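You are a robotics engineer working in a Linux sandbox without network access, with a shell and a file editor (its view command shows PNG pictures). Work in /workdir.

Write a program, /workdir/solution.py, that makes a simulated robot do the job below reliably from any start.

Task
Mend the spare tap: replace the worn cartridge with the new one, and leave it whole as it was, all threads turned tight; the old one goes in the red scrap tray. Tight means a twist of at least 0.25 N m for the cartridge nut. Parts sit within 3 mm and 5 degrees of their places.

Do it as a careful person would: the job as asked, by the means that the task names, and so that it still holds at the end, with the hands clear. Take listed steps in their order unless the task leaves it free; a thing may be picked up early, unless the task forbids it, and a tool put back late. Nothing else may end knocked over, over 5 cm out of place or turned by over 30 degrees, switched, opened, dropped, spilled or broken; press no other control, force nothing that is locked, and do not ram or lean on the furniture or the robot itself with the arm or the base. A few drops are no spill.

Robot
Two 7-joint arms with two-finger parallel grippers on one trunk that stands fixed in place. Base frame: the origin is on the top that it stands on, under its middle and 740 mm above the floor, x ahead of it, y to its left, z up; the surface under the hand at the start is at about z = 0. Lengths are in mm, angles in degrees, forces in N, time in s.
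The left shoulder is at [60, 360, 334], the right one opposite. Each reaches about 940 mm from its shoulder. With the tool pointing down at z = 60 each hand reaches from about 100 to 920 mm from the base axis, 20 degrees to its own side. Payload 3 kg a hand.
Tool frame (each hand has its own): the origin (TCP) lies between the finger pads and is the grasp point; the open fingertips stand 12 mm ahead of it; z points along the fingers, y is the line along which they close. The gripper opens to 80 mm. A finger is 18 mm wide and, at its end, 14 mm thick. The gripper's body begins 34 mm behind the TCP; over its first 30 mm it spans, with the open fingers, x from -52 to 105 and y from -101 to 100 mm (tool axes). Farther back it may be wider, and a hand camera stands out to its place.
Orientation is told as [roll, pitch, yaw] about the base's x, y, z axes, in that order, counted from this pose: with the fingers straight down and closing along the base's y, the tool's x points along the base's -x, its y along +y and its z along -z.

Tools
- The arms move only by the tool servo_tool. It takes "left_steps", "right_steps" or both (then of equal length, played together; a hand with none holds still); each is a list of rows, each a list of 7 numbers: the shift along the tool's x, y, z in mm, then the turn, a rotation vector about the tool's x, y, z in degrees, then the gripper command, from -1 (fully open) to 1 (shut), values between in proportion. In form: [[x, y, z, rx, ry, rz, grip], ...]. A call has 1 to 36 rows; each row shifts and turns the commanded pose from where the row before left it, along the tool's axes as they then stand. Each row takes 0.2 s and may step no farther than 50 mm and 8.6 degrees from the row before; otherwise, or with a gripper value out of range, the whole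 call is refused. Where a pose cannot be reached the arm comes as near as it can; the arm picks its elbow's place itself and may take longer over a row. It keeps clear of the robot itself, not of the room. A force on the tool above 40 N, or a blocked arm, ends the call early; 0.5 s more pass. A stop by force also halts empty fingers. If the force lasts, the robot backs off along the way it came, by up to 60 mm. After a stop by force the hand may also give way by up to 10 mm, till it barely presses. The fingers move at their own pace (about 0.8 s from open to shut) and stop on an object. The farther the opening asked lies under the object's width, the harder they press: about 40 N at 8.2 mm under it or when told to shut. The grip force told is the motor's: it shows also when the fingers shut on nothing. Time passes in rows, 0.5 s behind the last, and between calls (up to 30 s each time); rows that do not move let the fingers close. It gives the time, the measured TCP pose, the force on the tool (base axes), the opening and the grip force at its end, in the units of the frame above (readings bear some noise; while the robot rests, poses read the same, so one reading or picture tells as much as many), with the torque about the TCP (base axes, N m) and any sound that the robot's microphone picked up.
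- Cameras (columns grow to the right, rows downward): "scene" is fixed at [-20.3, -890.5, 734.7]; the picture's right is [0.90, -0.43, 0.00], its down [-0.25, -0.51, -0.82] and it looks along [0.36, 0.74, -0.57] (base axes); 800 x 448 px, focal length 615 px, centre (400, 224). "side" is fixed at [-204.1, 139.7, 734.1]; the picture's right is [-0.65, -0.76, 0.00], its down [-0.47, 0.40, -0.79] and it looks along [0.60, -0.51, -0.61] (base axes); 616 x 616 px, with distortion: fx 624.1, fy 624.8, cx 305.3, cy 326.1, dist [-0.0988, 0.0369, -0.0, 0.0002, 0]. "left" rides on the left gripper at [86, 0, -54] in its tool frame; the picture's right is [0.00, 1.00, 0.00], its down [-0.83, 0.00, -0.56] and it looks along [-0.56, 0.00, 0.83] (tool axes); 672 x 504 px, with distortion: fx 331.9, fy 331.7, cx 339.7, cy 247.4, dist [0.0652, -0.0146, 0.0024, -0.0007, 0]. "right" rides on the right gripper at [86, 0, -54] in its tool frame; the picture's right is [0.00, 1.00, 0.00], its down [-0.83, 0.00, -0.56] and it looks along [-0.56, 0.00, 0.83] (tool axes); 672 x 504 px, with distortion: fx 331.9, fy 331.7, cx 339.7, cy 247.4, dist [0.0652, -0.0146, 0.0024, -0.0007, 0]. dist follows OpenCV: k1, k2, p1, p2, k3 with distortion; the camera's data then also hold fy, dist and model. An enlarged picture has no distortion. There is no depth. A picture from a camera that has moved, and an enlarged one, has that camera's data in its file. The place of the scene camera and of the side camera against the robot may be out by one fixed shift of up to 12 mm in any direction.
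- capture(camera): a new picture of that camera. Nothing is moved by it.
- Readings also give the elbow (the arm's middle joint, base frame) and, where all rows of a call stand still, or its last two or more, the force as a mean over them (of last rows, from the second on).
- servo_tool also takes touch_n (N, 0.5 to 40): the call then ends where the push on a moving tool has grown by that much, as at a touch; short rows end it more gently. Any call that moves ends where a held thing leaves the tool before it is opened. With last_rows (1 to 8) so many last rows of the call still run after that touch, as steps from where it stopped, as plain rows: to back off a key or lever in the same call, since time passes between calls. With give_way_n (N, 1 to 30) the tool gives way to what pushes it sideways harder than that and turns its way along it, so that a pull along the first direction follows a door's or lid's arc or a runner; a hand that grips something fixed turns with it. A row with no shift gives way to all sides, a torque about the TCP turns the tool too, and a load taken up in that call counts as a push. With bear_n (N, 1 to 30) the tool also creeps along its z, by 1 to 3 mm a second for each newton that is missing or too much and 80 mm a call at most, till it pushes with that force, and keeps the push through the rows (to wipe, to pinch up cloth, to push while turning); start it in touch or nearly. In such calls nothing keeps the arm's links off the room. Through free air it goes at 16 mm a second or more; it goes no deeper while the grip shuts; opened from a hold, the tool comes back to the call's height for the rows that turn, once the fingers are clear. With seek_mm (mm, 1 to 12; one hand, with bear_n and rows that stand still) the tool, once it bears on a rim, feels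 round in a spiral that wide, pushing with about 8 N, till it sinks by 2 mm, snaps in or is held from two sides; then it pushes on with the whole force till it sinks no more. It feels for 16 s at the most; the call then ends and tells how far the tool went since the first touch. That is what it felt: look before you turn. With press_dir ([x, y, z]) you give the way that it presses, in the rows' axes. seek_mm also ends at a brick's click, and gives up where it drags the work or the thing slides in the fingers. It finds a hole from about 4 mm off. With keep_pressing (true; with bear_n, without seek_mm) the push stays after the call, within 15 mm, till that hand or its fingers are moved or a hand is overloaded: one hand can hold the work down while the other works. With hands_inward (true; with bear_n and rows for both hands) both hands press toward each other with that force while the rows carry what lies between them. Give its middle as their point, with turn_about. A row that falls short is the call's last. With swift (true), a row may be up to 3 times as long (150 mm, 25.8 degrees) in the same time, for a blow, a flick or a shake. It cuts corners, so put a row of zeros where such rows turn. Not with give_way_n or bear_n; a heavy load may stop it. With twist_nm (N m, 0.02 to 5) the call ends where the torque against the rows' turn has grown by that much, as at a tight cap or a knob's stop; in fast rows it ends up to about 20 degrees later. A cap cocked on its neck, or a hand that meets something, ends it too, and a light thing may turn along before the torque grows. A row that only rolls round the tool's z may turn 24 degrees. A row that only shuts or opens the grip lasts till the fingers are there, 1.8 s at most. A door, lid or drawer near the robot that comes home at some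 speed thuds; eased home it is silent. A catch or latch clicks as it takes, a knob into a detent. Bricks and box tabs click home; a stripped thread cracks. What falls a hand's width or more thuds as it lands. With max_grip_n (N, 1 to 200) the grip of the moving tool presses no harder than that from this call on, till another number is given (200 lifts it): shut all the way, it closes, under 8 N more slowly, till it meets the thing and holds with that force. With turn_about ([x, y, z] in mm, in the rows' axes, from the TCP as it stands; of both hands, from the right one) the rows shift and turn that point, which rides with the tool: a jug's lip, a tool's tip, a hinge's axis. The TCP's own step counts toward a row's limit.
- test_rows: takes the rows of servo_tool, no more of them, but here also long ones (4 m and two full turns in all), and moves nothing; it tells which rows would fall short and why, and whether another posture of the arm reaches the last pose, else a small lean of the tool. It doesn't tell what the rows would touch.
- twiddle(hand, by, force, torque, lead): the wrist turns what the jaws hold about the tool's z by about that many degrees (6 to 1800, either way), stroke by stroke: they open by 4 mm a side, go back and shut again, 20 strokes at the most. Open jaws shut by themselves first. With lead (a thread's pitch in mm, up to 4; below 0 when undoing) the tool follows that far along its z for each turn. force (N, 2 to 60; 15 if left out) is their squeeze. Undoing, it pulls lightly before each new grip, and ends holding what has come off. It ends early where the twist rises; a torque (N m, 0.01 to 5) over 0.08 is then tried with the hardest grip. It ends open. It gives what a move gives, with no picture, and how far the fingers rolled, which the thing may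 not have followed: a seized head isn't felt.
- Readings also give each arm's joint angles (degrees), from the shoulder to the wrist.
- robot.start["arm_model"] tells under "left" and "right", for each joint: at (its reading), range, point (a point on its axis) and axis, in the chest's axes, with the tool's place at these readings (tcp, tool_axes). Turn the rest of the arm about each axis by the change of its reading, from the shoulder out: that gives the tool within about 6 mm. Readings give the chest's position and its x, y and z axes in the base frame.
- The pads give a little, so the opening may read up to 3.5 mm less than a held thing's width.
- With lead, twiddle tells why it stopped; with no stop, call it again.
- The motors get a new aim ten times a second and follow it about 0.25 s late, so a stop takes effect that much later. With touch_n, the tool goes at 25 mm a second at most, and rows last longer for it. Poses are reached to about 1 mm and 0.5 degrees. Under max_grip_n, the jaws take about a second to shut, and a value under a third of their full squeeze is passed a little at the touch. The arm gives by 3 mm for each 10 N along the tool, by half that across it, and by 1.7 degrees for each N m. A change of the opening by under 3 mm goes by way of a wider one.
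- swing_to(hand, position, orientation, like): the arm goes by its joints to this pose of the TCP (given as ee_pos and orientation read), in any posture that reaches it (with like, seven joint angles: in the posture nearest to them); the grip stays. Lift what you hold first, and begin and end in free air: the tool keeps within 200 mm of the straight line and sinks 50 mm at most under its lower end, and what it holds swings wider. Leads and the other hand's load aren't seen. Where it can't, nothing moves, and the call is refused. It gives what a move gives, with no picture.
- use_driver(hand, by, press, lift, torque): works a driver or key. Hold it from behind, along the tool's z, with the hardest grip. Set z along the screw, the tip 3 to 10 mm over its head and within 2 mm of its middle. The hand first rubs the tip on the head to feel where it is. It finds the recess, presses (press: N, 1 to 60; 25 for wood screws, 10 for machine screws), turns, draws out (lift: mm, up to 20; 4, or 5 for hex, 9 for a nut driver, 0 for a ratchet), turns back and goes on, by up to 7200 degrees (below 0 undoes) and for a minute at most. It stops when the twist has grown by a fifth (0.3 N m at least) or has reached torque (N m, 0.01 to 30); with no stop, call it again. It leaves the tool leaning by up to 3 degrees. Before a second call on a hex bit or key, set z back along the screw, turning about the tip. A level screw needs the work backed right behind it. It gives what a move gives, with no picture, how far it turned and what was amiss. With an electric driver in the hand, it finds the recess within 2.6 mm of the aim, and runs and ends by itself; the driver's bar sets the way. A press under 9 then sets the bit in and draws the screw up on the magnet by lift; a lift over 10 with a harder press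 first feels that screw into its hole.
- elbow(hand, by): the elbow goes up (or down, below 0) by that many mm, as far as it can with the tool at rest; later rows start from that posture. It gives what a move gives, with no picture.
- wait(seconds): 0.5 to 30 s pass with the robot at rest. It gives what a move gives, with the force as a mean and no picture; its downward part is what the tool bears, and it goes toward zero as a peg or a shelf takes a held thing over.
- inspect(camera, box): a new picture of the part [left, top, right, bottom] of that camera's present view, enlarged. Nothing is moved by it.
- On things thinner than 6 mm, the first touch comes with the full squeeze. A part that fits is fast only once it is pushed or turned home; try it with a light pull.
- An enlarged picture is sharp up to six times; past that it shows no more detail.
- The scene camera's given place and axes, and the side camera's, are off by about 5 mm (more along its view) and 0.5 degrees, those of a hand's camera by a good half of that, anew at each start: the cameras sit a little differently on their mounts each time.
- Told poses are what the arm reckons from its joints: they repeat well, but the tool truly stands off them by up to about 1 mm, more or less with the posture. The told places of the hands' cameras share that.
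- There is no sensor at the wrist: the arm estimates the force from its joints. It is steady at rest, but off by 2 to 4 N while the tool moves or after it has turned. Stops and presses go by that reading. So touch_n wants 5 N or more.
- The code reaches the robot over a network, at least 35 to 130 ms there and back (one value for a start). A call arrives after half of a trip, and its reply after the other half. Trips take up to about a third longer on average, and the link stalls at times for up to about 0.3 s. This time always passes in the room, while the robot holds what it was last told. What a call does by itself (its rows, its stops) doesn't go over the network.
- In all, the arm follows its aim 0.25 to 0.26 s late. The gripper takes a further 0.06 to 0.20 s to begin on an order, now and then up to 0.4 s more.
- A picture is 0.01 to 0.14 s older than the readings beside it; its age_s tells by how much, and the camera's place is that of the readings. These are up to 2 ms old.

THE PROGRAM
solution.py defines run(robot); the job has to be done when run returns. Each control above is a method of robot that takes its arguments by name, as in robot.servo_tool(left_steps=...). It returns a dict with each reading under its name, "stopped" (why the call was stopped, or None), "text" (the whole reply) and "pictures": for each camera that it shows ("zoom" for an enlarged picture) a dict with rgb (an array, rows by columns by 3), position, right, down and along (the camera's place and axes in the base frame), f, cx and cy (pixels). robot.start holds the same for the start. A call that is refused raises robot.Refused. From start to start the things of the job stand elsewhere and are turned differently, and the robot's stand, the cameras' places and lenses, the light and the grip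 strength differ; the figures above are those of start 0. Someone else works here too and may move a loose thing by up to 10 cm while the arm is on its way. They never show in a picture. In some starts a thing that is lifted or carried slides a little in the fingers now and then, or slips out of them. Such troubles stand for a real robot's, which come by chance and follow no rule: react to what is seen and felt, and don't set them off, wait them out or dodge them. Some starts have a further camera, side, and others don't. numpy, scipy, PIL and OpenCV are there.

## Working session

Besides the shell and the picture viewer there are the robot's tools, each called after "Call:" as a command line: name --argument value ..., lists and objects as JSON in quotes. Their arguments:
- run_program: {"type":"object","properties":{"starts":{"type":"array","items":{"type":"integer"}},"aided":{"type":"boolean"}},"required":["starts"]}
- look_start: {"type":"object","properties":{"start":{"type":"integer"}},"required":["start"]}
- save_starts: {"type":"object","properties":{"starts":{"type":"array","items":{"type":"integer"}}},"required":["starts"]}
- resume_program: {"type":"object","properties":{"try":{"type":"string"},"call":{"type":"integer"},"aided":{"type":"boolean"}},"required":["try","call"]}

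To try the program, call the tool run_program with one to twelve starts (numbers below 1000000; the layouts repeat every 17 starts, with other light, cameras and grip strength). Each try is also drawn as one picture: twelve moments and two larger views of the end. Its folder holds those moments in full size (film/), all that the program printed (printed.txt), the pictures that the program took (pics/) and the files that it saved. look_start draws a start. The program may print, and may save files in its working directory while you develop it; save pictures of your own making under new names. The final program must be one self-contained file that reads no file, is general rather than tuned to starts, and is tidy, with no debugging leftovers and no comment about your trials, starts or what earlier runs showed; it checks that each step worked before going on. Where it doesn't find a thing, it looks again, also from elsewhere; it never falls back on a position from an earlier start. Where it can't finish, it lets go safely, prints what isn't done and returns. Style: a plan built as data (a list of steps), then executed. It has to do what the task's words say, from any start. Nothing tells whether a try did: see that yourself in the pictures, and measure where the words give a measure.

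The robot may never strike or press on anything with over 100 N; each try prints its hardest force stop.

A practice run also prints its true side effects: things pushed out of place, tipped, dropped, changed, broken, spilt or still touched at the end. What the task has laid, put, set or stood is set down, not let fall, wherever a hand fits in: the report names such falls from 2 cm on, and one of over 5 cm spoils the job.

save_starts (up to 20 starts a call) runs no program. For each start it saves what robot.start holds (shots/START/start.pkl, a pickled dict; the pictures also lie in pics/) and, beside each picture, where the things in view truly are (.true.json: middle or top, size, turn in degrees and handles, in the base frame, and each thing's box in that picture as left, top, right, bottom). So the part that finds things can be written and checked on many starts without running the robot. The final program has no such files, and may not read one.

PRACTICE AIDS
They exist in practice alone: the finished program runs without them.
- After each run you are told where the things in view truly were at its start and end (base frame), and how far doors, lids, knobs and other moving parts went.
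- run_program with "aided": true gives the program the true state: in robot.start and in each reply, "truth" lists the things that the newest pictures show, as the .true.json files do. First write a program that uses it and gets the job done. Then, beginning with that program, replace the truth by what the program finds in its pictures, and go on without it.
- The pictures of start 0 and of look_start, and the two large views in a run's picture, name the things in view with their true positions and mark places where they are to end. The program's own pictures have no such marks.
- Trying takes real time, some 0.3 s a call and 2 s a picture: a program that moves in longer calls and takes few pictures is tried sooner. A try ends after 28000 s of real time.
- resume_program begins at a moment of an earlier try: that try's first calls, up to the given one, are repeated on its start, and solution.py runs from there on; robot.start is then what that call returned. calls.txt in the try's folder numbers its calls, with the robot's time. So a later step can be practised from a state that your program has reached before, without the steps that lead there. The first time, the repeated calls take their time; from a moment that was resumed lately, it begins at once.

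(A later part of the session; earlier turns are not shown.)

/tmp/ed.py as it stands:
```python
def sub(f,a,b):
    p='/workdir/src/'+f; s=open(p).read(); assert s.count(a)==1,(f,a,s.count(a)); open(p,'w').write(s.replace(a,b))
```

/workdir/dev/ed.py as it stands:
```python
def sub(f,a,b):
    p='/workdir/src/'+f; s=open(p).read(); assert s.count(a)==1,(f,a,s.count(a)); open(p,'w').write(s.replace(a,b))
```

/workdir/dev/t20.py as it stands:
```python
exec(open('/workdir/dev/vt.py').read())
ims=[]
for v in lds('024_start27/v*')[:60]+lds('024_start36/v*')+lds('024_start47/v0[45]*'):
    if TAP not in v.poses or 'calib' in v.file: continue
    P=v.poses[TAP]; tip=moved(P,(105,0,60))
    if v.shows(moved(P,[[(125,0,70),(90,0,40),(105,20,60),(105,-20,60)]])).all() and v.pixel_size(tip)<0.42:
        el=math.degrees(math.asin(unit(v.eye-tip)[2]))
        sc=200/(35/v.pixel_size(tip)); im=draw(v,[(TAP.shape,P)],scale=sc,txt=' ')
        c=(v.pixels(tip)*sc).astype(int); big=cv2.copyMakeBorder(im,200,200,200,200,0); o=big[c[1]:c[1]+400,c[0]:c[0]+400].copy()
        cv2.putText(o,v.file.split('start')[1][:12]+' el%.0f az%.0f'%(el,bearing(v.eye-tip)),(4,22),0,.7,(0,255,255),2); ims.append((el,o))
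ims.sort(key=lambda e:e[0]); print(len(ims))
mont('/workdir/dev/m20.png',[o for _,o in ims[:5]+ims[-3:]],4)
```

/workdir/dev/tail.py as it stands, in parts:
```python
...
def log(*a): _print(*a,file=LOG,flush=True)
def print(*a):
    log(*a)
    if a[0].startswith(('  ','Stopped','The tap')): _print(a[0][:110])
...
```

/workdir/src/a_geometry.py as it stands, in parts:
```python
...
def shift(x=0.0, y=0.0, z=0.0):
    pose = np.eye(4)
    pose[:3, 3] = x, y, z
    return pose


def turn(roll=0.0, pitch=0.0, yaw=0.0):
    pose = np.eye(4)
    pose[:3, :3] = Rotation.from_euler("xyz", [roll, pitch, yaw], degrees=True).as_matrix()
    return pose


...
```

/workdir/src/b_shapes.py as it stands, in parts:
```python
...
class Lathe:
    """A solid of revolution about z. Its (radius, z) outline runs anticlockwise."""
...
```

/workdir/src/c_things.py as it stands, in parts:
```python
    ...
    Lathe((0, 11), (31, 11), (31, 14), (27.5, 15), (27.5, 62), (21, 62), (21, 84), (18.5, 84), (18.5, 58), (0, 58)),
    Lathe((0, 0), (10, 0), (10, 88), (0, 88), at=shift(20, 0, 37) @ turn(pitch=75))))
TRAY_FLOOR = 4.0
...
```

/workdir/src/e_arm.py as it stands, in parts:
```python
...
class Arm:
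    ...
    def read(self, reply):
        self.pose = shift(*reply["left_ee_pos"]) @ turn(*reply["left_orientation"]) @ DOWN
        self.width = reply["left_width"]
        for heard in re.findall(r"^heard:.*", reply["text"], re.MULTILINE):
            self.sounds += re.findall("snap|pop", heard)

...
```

View /workdir/dev/m20.png

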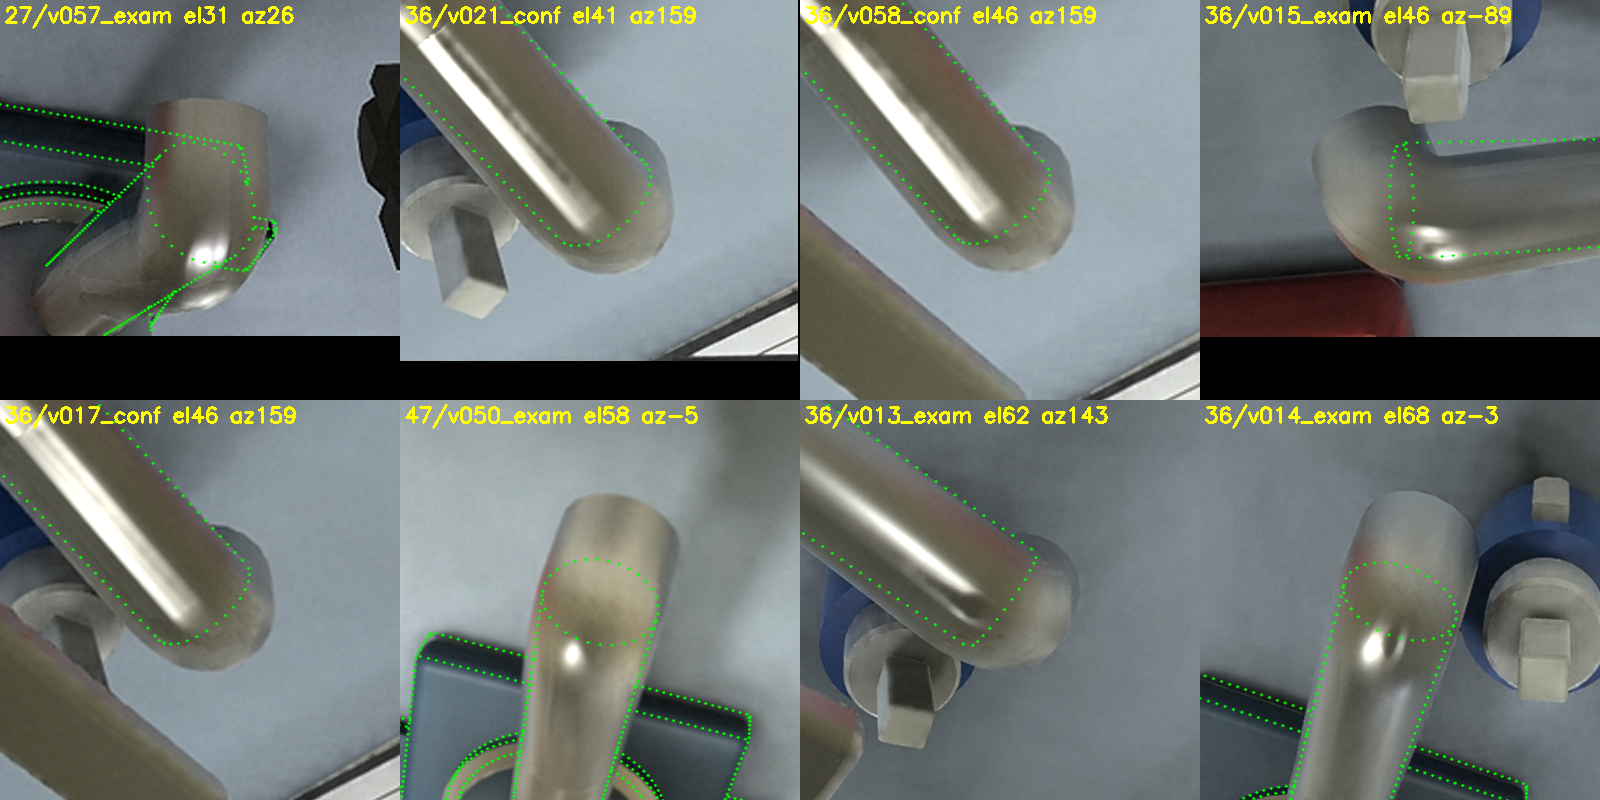

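```bash
cd /workdir && python3 - <<'E'
exec(open('/workdir/dev/ed.py').read())
sub('c_things.py','''    Lathe((0, 0), (10, 0), (10, 88), (0, 88), at=shift(20, 0, 37) @ turn(pitch=75))))''','''    Lathe((0, 0), (10.5, 0), (10.5, 88), (0, 88), at=shift(20, 0, 38) @ turn(pitch=74)),
    Lathe((0, 43), (10.5, 43), (10.5, 58), (7, 66), (0, 71), at=shift(110))))''')
E
python3 dev/t20.py; cat > dev/t21.py <<'E'
import re,glob,sys
for f in sorted(glob.glob('/workdir/runs/'+sys.argv[1]+'/log.txt')):
    out=[]
    for l in open(f):
        m=re.match(r'\s+\. screw_down \S+ (\d+) .*?\] \[\S+ \S+ (\S+)\] .*Tz (\S+) w \S+ (\S+)',l)
        if m: out.append('%s:%s/%s%s'%(m[1],m[2],m[3],'S' if 'stopped' in l else '')); g=m[4]
    if out: print(f.split('/')[-2],'grip',g,' '.join(out[:16]))
E
python3 dev/t21.py '024*'; grep -h stroke runs/024_start*/log.txt | awk '{print $(NF-1),$NF}' | uniq | tr '\n' ' '
```

```text
14
024_start23 grip 29.7 11:105.6/0.04 11:105.8/0.1 11:105.9/-0.17 11:105.6/-0.3 9:160.8/-0.01 7:131.0/-0.14 7:116.0/0.12S 7:-64.2/-0.04 7:-67.5/0.22S 7:-64.5/-0.12 7:-70.3/0.07S 7:-45.6/0.18S 7:-45.3/-0.37S
024_start26 grip 27.2 11:105.2/0.01 11:105.2/0.15 11:105.1/0.3 11:105.1/0.07 9:162.4/0.09 7:132.5/-0.22 7:113.6/-0.17S 7:-37.6/0.12S 7:-42.9/0.1S
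024_start27 grip 40.6 11:84.8/-0.1 11:84.8/-0.02 11:84.6/-0.01 11:84.6/-0.15 9:141.3/-0.27 7:111.4/0.03 7:90.8/-0.2S 7:-80.4/-0.17S 7:-83.6/0.7
024_start29 grip 33.0 11:-80.3/0.42S 11:-124.2/0.32S 11:-134.9/0.59S 11:-101.4/0.77S 11:-148.6/0.46S 11:-150.5/0.54S 11:112.9/0.33 11:-99.4/0.62S 11:-126.7/0.57S 11:112.6/0.22 11:-121.0/0.51S 11:-109.0/0.44S 11:-127.2/0.79S 11:-147.9/0.49S 11:-130.6/0.63S 11:-98.5/0.41S
024_start30 grip 24.6 5:-173.9/-0.18 5:-174.1/0.06 5:-173.9/-0.1 5:-173.9/-0.1 5:-173.8/-0.15 5:-173.7/0.06 5:-174.0/-0.15 5:-174.0/-0.05 5:-173.9/0.02 5:-173.9/-0.04 5:-173.7/-0.14 5:-173.8/-0.06 5:-173.9/0.2 5:-173.8/-0.02 4:-166.6/0.02 7:-133.9/-0.04
024_start33 grip 37.3 5:-174.0/-0.02 5:-173.7/0.01 5:-173.7/0.05 5:-173.9/0.18 5:-173.9/0.09 5:-173.9/-0.03 5:-174.0/0.02 5:-174.1/0.13 5:-174.0/0.13 5:-174.2/-0.04 5:-174.2/0.05 5:-173.9/0.03 5:-174.0/0.0 5:-174.0/0.14 4:-166.2/0.06 7:-133.7/0.02
024_start34 grip 43.9 5:154.0/0.06 5:154.1/0.02 5:154.2/0.03 5:154.0/0.11 5:154.3/0.12 5:154.1/-0.05 5:154.0/0.0 5:154.3/-0.15 5:154.2/0.06 5:154.2/0.06 5:153.9/0.14 4:-169.5/0.14 7:160.3/-0.05 7:-139.3/-0.02S 7:-126.2/-0.47S 7:-117.9/-0.41S
024_start36 grip 36.0 11:105.4/-0.35 11:105.3/0.0 11:105.4/0.1 11:105.4/-0.08 9:162.5/-0.01 7:132.3/0.06 7:107.0/-0.25S 7:-63.7/0.26 7:-94.0/0.06 7:-98.4/0.02S 7:-52.2/0.32S 7:-63.7/0.3
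024_start40 grip 27.0 11:105.1/0.12 11:104.8/0.14 11:105.4/0.18 11:105.0/0.25 9:161.1/0.23 7:131.0/0.05 7:106.6/-0.15S 7:-54.1/0.03S 7:-64.2/0.2
024_start47 grip 36.3 5:-173.7/-0.2 5:-173.7/-0.26 5:-174.1/-0.36 5:-173.9/-0.13 5:-174.0/-0.33 5:-174.1/0.04 5:-174.1/0.03 5:-174.0/-0.16 5:-173.8/-0.08 5:-173.9/-0.24 5:-174.0/-0.2 5:-174.0/-0.02 5:-173.8/0.1 5:-174.1/-0.14 4:-166.7/-0.17 7:-133.7/0.07
[-254. -34.] [-255. -35.] [-275. -55.] [-247. -27.] [-174. -104.] [-206. -116.] [-254. -34.] [-255. -35.] [-174. -104.] 
```

```bash
cd /workdir && sed -n '/^put the new cartridge in/,/^screw the/p' runs/024_start33/log.txt | awk '/\? fails/{n++; next} {if(n)print "      ("n" tests fail)"; n=0; print}' | grep -v "view_from\|picture.*examine\|fingers recover\|recover persist" | sed 's/lag \[[^]]*\] //; s/Tz [-0-9.]* //' | cut -c1-190; echo; sed -n '/^put the new cartridge in/,/^screw the/p' runs/019_start16/log.txt | awk '/\? fails/{n++; next} {if(n)print "      ("n" tests fail)"; n=0; print}' | grep "tests fail\|shut_on" | cut -c1-150
```

```text
put the new cartridge in
   picture 34 bench [([86.0, -229.0, 33.0], 58.0, 0)]
   tray [288.0, -106.0, 0.0] yaw 10.0 tilt 0.0
   still new cartridge True 0.70
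   still lever True 0.49
   still dome True 0.63
   still cartridge nut True 0.88
   still worn cartridge True 0.72
      (46 tests fail)
      . move go_to_first 19  [220.5, -226.4, 307.9] [0.0, 12.1, -52.1] F [1.0, -1.0, 0.0] w 79.6 0.0 ['clock: 453.9', 'left hand out of reach, approached as far as the arm can: row 7 (row 7:
  new cartridge: the arm fell short of its aim
      . move recover 5  [220.4, -226.5, 307.4] [0.0, 12.1, -52.1] F [1.0, -0.0, 0.0] w 79.6 0.1 ['clock: 456.0', 'left hand out of reach, approached as far as the arm can: row 1 (row 1: the 
   locate new cartridge NO [228.1, -222.2, 62.1] yaw 154.0 tilt 165.9 share 0.39 ev -28 9.0s
   picture 38 search new cartridge [([86.0, -229.0, 33.0], 58.0, 0)]
   picture 39 search new cartridge [([86.0, -229.0, 33.0], 58.0, 0)]
   picture 40 search new cartridge [([86.0, -229.0, 33.0], 58.0, 0)]
   picture 41 search new cartridge [([86.0, -229.0, 33.0], 58.0, 0)]
   places new cartridge [[189.0, -203.0, 20.0], [89.0, -227.0, 20.0], [189.0, -299.0, 20.0], [25.0, 15.0, 20.0]]
   locate new cartridge NO [211.5, -211.5, 75.3] yaw 179.0 tilt 176.5 share 0.38 ev -37 9.6s
   locate new cartridge OK [84.2, -229.3, -1.2] yaw 147.8 tilt 0.7 share 0.93 ev 376 6.0s
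    found new cartridge [84.3, -228.9, 0.0] yaw 147.8 tilt 0.0
      (44 tests fail)
      . move go_to_first 21  [72.9, -180.6, 111.5] [0.2, -45.1, -77.3] F [0.0, 0.0, 1.0] w 79.6 0.1 ['clock: 552.7']
   picture 47 confirm new cartridge [([86.0, -229.0, 33.0], 58.0, 0)]
   locate new cartridge OK [85.1, -228.9, 0.0] yaw 155.9 tilt 0.0 share 0.90 ev 159 0.5s
      . fingers grasp 1  [73.0, -180.6, 111.4] [0.2, -45.1, -77.3] F [0.0, 0.0, 1.0] w 29.0 0.1 ['clock: 554.9']
      . move grasp 2  [72.7, -191.1, 101.2] [0.1, -45.1, -71.7] F [1.0, 1.0, 1.0] w 29.0 0.0 ['clock: 555.9', 'left hand out of reach, approached as far as the arm can: row 2 (row 2: the arm
  new cartridge: the arm fell short of its aim
      . move recover 8  [72.7, -191.1, 101.2] [0.1, -45.1, -71.7] F [0.0, 1.0, 2.0] w 29.0 0.1 ['clock: 558.0', 'left hand out of reach, approached as far as the arm can: row 1 (row 1: the a
      (1 tests fail)
      (1 tests fail)
   locate new cartridge OK [84.6, -229.2, -0.7] yaw 148.3 tilt 0.5 share 0.92 ev 511 9.1s
    found new cartridge [84.5, -229.0, 0.0] yaw 148.3 tilt 0.0
      (44 tests fail)
      . move go_to_first 24  [73.2, -181.3, 110.8] [0.4, -44.7, -77.0] F [0.0, 2.0, 1.0] w 80.0 0.0 ['clock: 602.1']
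   picture 51 confirm new cartridge [([86.0, -229.0, 33.0], 58.0, 0)]
   locate new cartridge OK [84.4, -229.2, 0.0] yaw 148.6 tilt 0.0 share 0.90 ev 153 0.5s
      . fingers grasp 1  [73.2, -181.3, 110.8] [0.4, -44.7, -77.0] F [0.0, 2.0, 2.0] w 29.4 0.1 ['clock: 603.9']
      . move grasp 2  [75.4, -194.3, 96.5] [-0.2, -45.2, -76.5] F [-0.0, 2.0, 1.0] w 29.4 0.2 ['clock: 605.0']
      . feel grasp 13 {'touch_n': 9} [83.8, -228.5, 61.8] [-0.2, -45.2, -76.5] F [0.0, -1.0, 1.0] w 29.4 0.1 ['clock: 608.2']
      . fingers shut_on 1  [84.4, -229.0, 61.7] [-0.2, -45.2, -76.5] F [1.0, -0.0, 0.0] w 0.0 26.1 ['clock: 609.5']
  new cartridge: the fingers did not shut on it
      . move recover 11  [77.9, -201.3, 175.2] [-0.2, -45.2, -76.5] F [-0.0, -1.0, -1.0] w 0.0 25.3 ['clock: 613.6']
      (1 tests fail)
   locate new cartridge OK [78.3, -203.6, -0.8] yaw 152.8 tilt 0.6 share 0.90 ev 484 8.5s
    found new cartridge [78.4, -203.3, 0.0] yaw 152.8 tilt 0.0
      . move go_to_first 14  [78.2, -203.0, 131.4] [0.0, 0.0, -117.3] F [0.0, -3.0, -2.0] w 79.8 0.0 ['clock: 645.6']
   picture 55 confirm new cartridge [([80.0, -204.0, 33.0], 62.0, 0)]
   locate new cartridge OK [78.7, -203.1, 0.0] yaw 154.1 tilt 0.0 share 0.92 ev 191 0.5s
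      . fingers grasp 1  [78.1, -203.0, 131.4] [0.0, 0.0, -117.4] F [1.0, -2.0, -1.0] w 28.6 0.1 ['clock: 647.5']
      . move grasp 2  [77.9, -203.2, 112.0] [0.0, 0.1, -116.0] F [-0.0, -2.0, 0.0] w 28.6 0.1 ['clock: 648.6']
      . feel grasp 13 {'touch_n': 9} [78.5, -203.1, 62.6] [-0.1, 0.0, -116.0] F [-0.0, -1.0, 0.0] w 28.6 0.1 ['clock: 651.9']
      . fingers shut_on 1  [78.5, -203.2, 62.7] [0.0, 0.0, -116.0] F [-0.0, -1.0, 0.0] w 8.4 37.1 ['clock: 653.1']
      . move pick_up 4  [77.7, -203.4, 92.2] [0.0, 0.0, -116.0] F [0.0, -1.0, -3.0] w 8.4 36.3 ['clock: 654.5']
      (1 tests fail)
      . move put_on_tap 36  [272.5, -156.6, 170.2] [-0.2, 0.0, 95.5] F [-1.0, -1.0, -2.0] w 8.4 37.0 ['clock: 662.9']
      . move put_on_tap 11  [185.1, -250.6, 172.0] [-0.2, 0.0, 90.1] F [1.0, 1.0, -1.0] w 8.4 37.1 ['clock: 665.7']
   picture 56 hold new cartridge [([183.0, -250.0, 142.0], -91.0, 0)]
   locate new cartridge OK [185.1, -248.9, 108.6] yaw 1.7 tilt 0.8 share 0.85 ev 105 0.5s
   hold new cartridge [0.8, 0.2, -62.9] yaw -90.0 tilt 0.1
   seat new cartridge [0.0, 0.4, 0.0] yaw 0.0 tilt 0.0 share 0.59 stroke [-174. -104.]
      . move put_on_tap 4  [185.3, -251.0, 152.0] [-0.1, 0.0, 90.1] F [1.0, -0.0, 0.0] w 8.4 37.0 ['clock: 668.1']
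      . feel put_on_tap 9 {'touch_n': 10} [185.6, -251.5, 120.9] [-0.1, 0.0, 90.1] F [0.0, 3.0, 8.0] w 8.4 37.1 ['clock: 670.5']
      . fingers let_go 1  [185.6, -251.5, 120.9] [-0.1, 0.0, 90.1] F [0.0, 1.0, 0.0] w 29.4 0.0 ['clock: 672.2']
      . move let_go 5  [185.3, -250.9, 187.5] [-0.1, 0.0, 90.1] F [1.0, 0.0, -3.0] w 29.4 0.0 ['clock: 673.9']
      . fingers let_go 1  [185.1, -250.9, 187.3] [-0.1, 0.0, 90.1] F [0.0, 0.0, -3.0] w 79.8 0.1 ['clock: 675.5']
   picture 57 confirm new cartridge [([184.0, -251.0, 91.0], -90.0, 0)]
   locate new cartridge OK [185.8, -251.3, 58.0] yaw 5.8 tilt 0.0 share 0.85 ev 137 0.6s
screw the cartridge nut tight

      (49 tests fail)
      . fingers shut_on 1  [86.0, -230.1, 62.5] [0.3, -45.3, -77.7] lag [0.2, 0.4, 0.5] F [-1.0, -3.0, 1.0] Tz 0.16 w 11.6 30.6 ['clock: 415.4']
      . fingers shut_on 1  [325.1, -212.9, 61.6] [0.0, 0.0, 160.9] lag [0.1, -0.2, -0.4] F [0.0, 1.0, 0.0] Tz 0.04 w 8.4 30.8 ['clock: 448.9']
      (1 tests fail)
      . fingers shut_on 1  [351.0, -252.3, 62.3] [0.2, 0.0, -19.9] lag [0.4, 0.3, 0.3] F [0.0, 0.0, -2.0] Tz 0.4 w 8.4 30.8 ['clock: 481.5']
```

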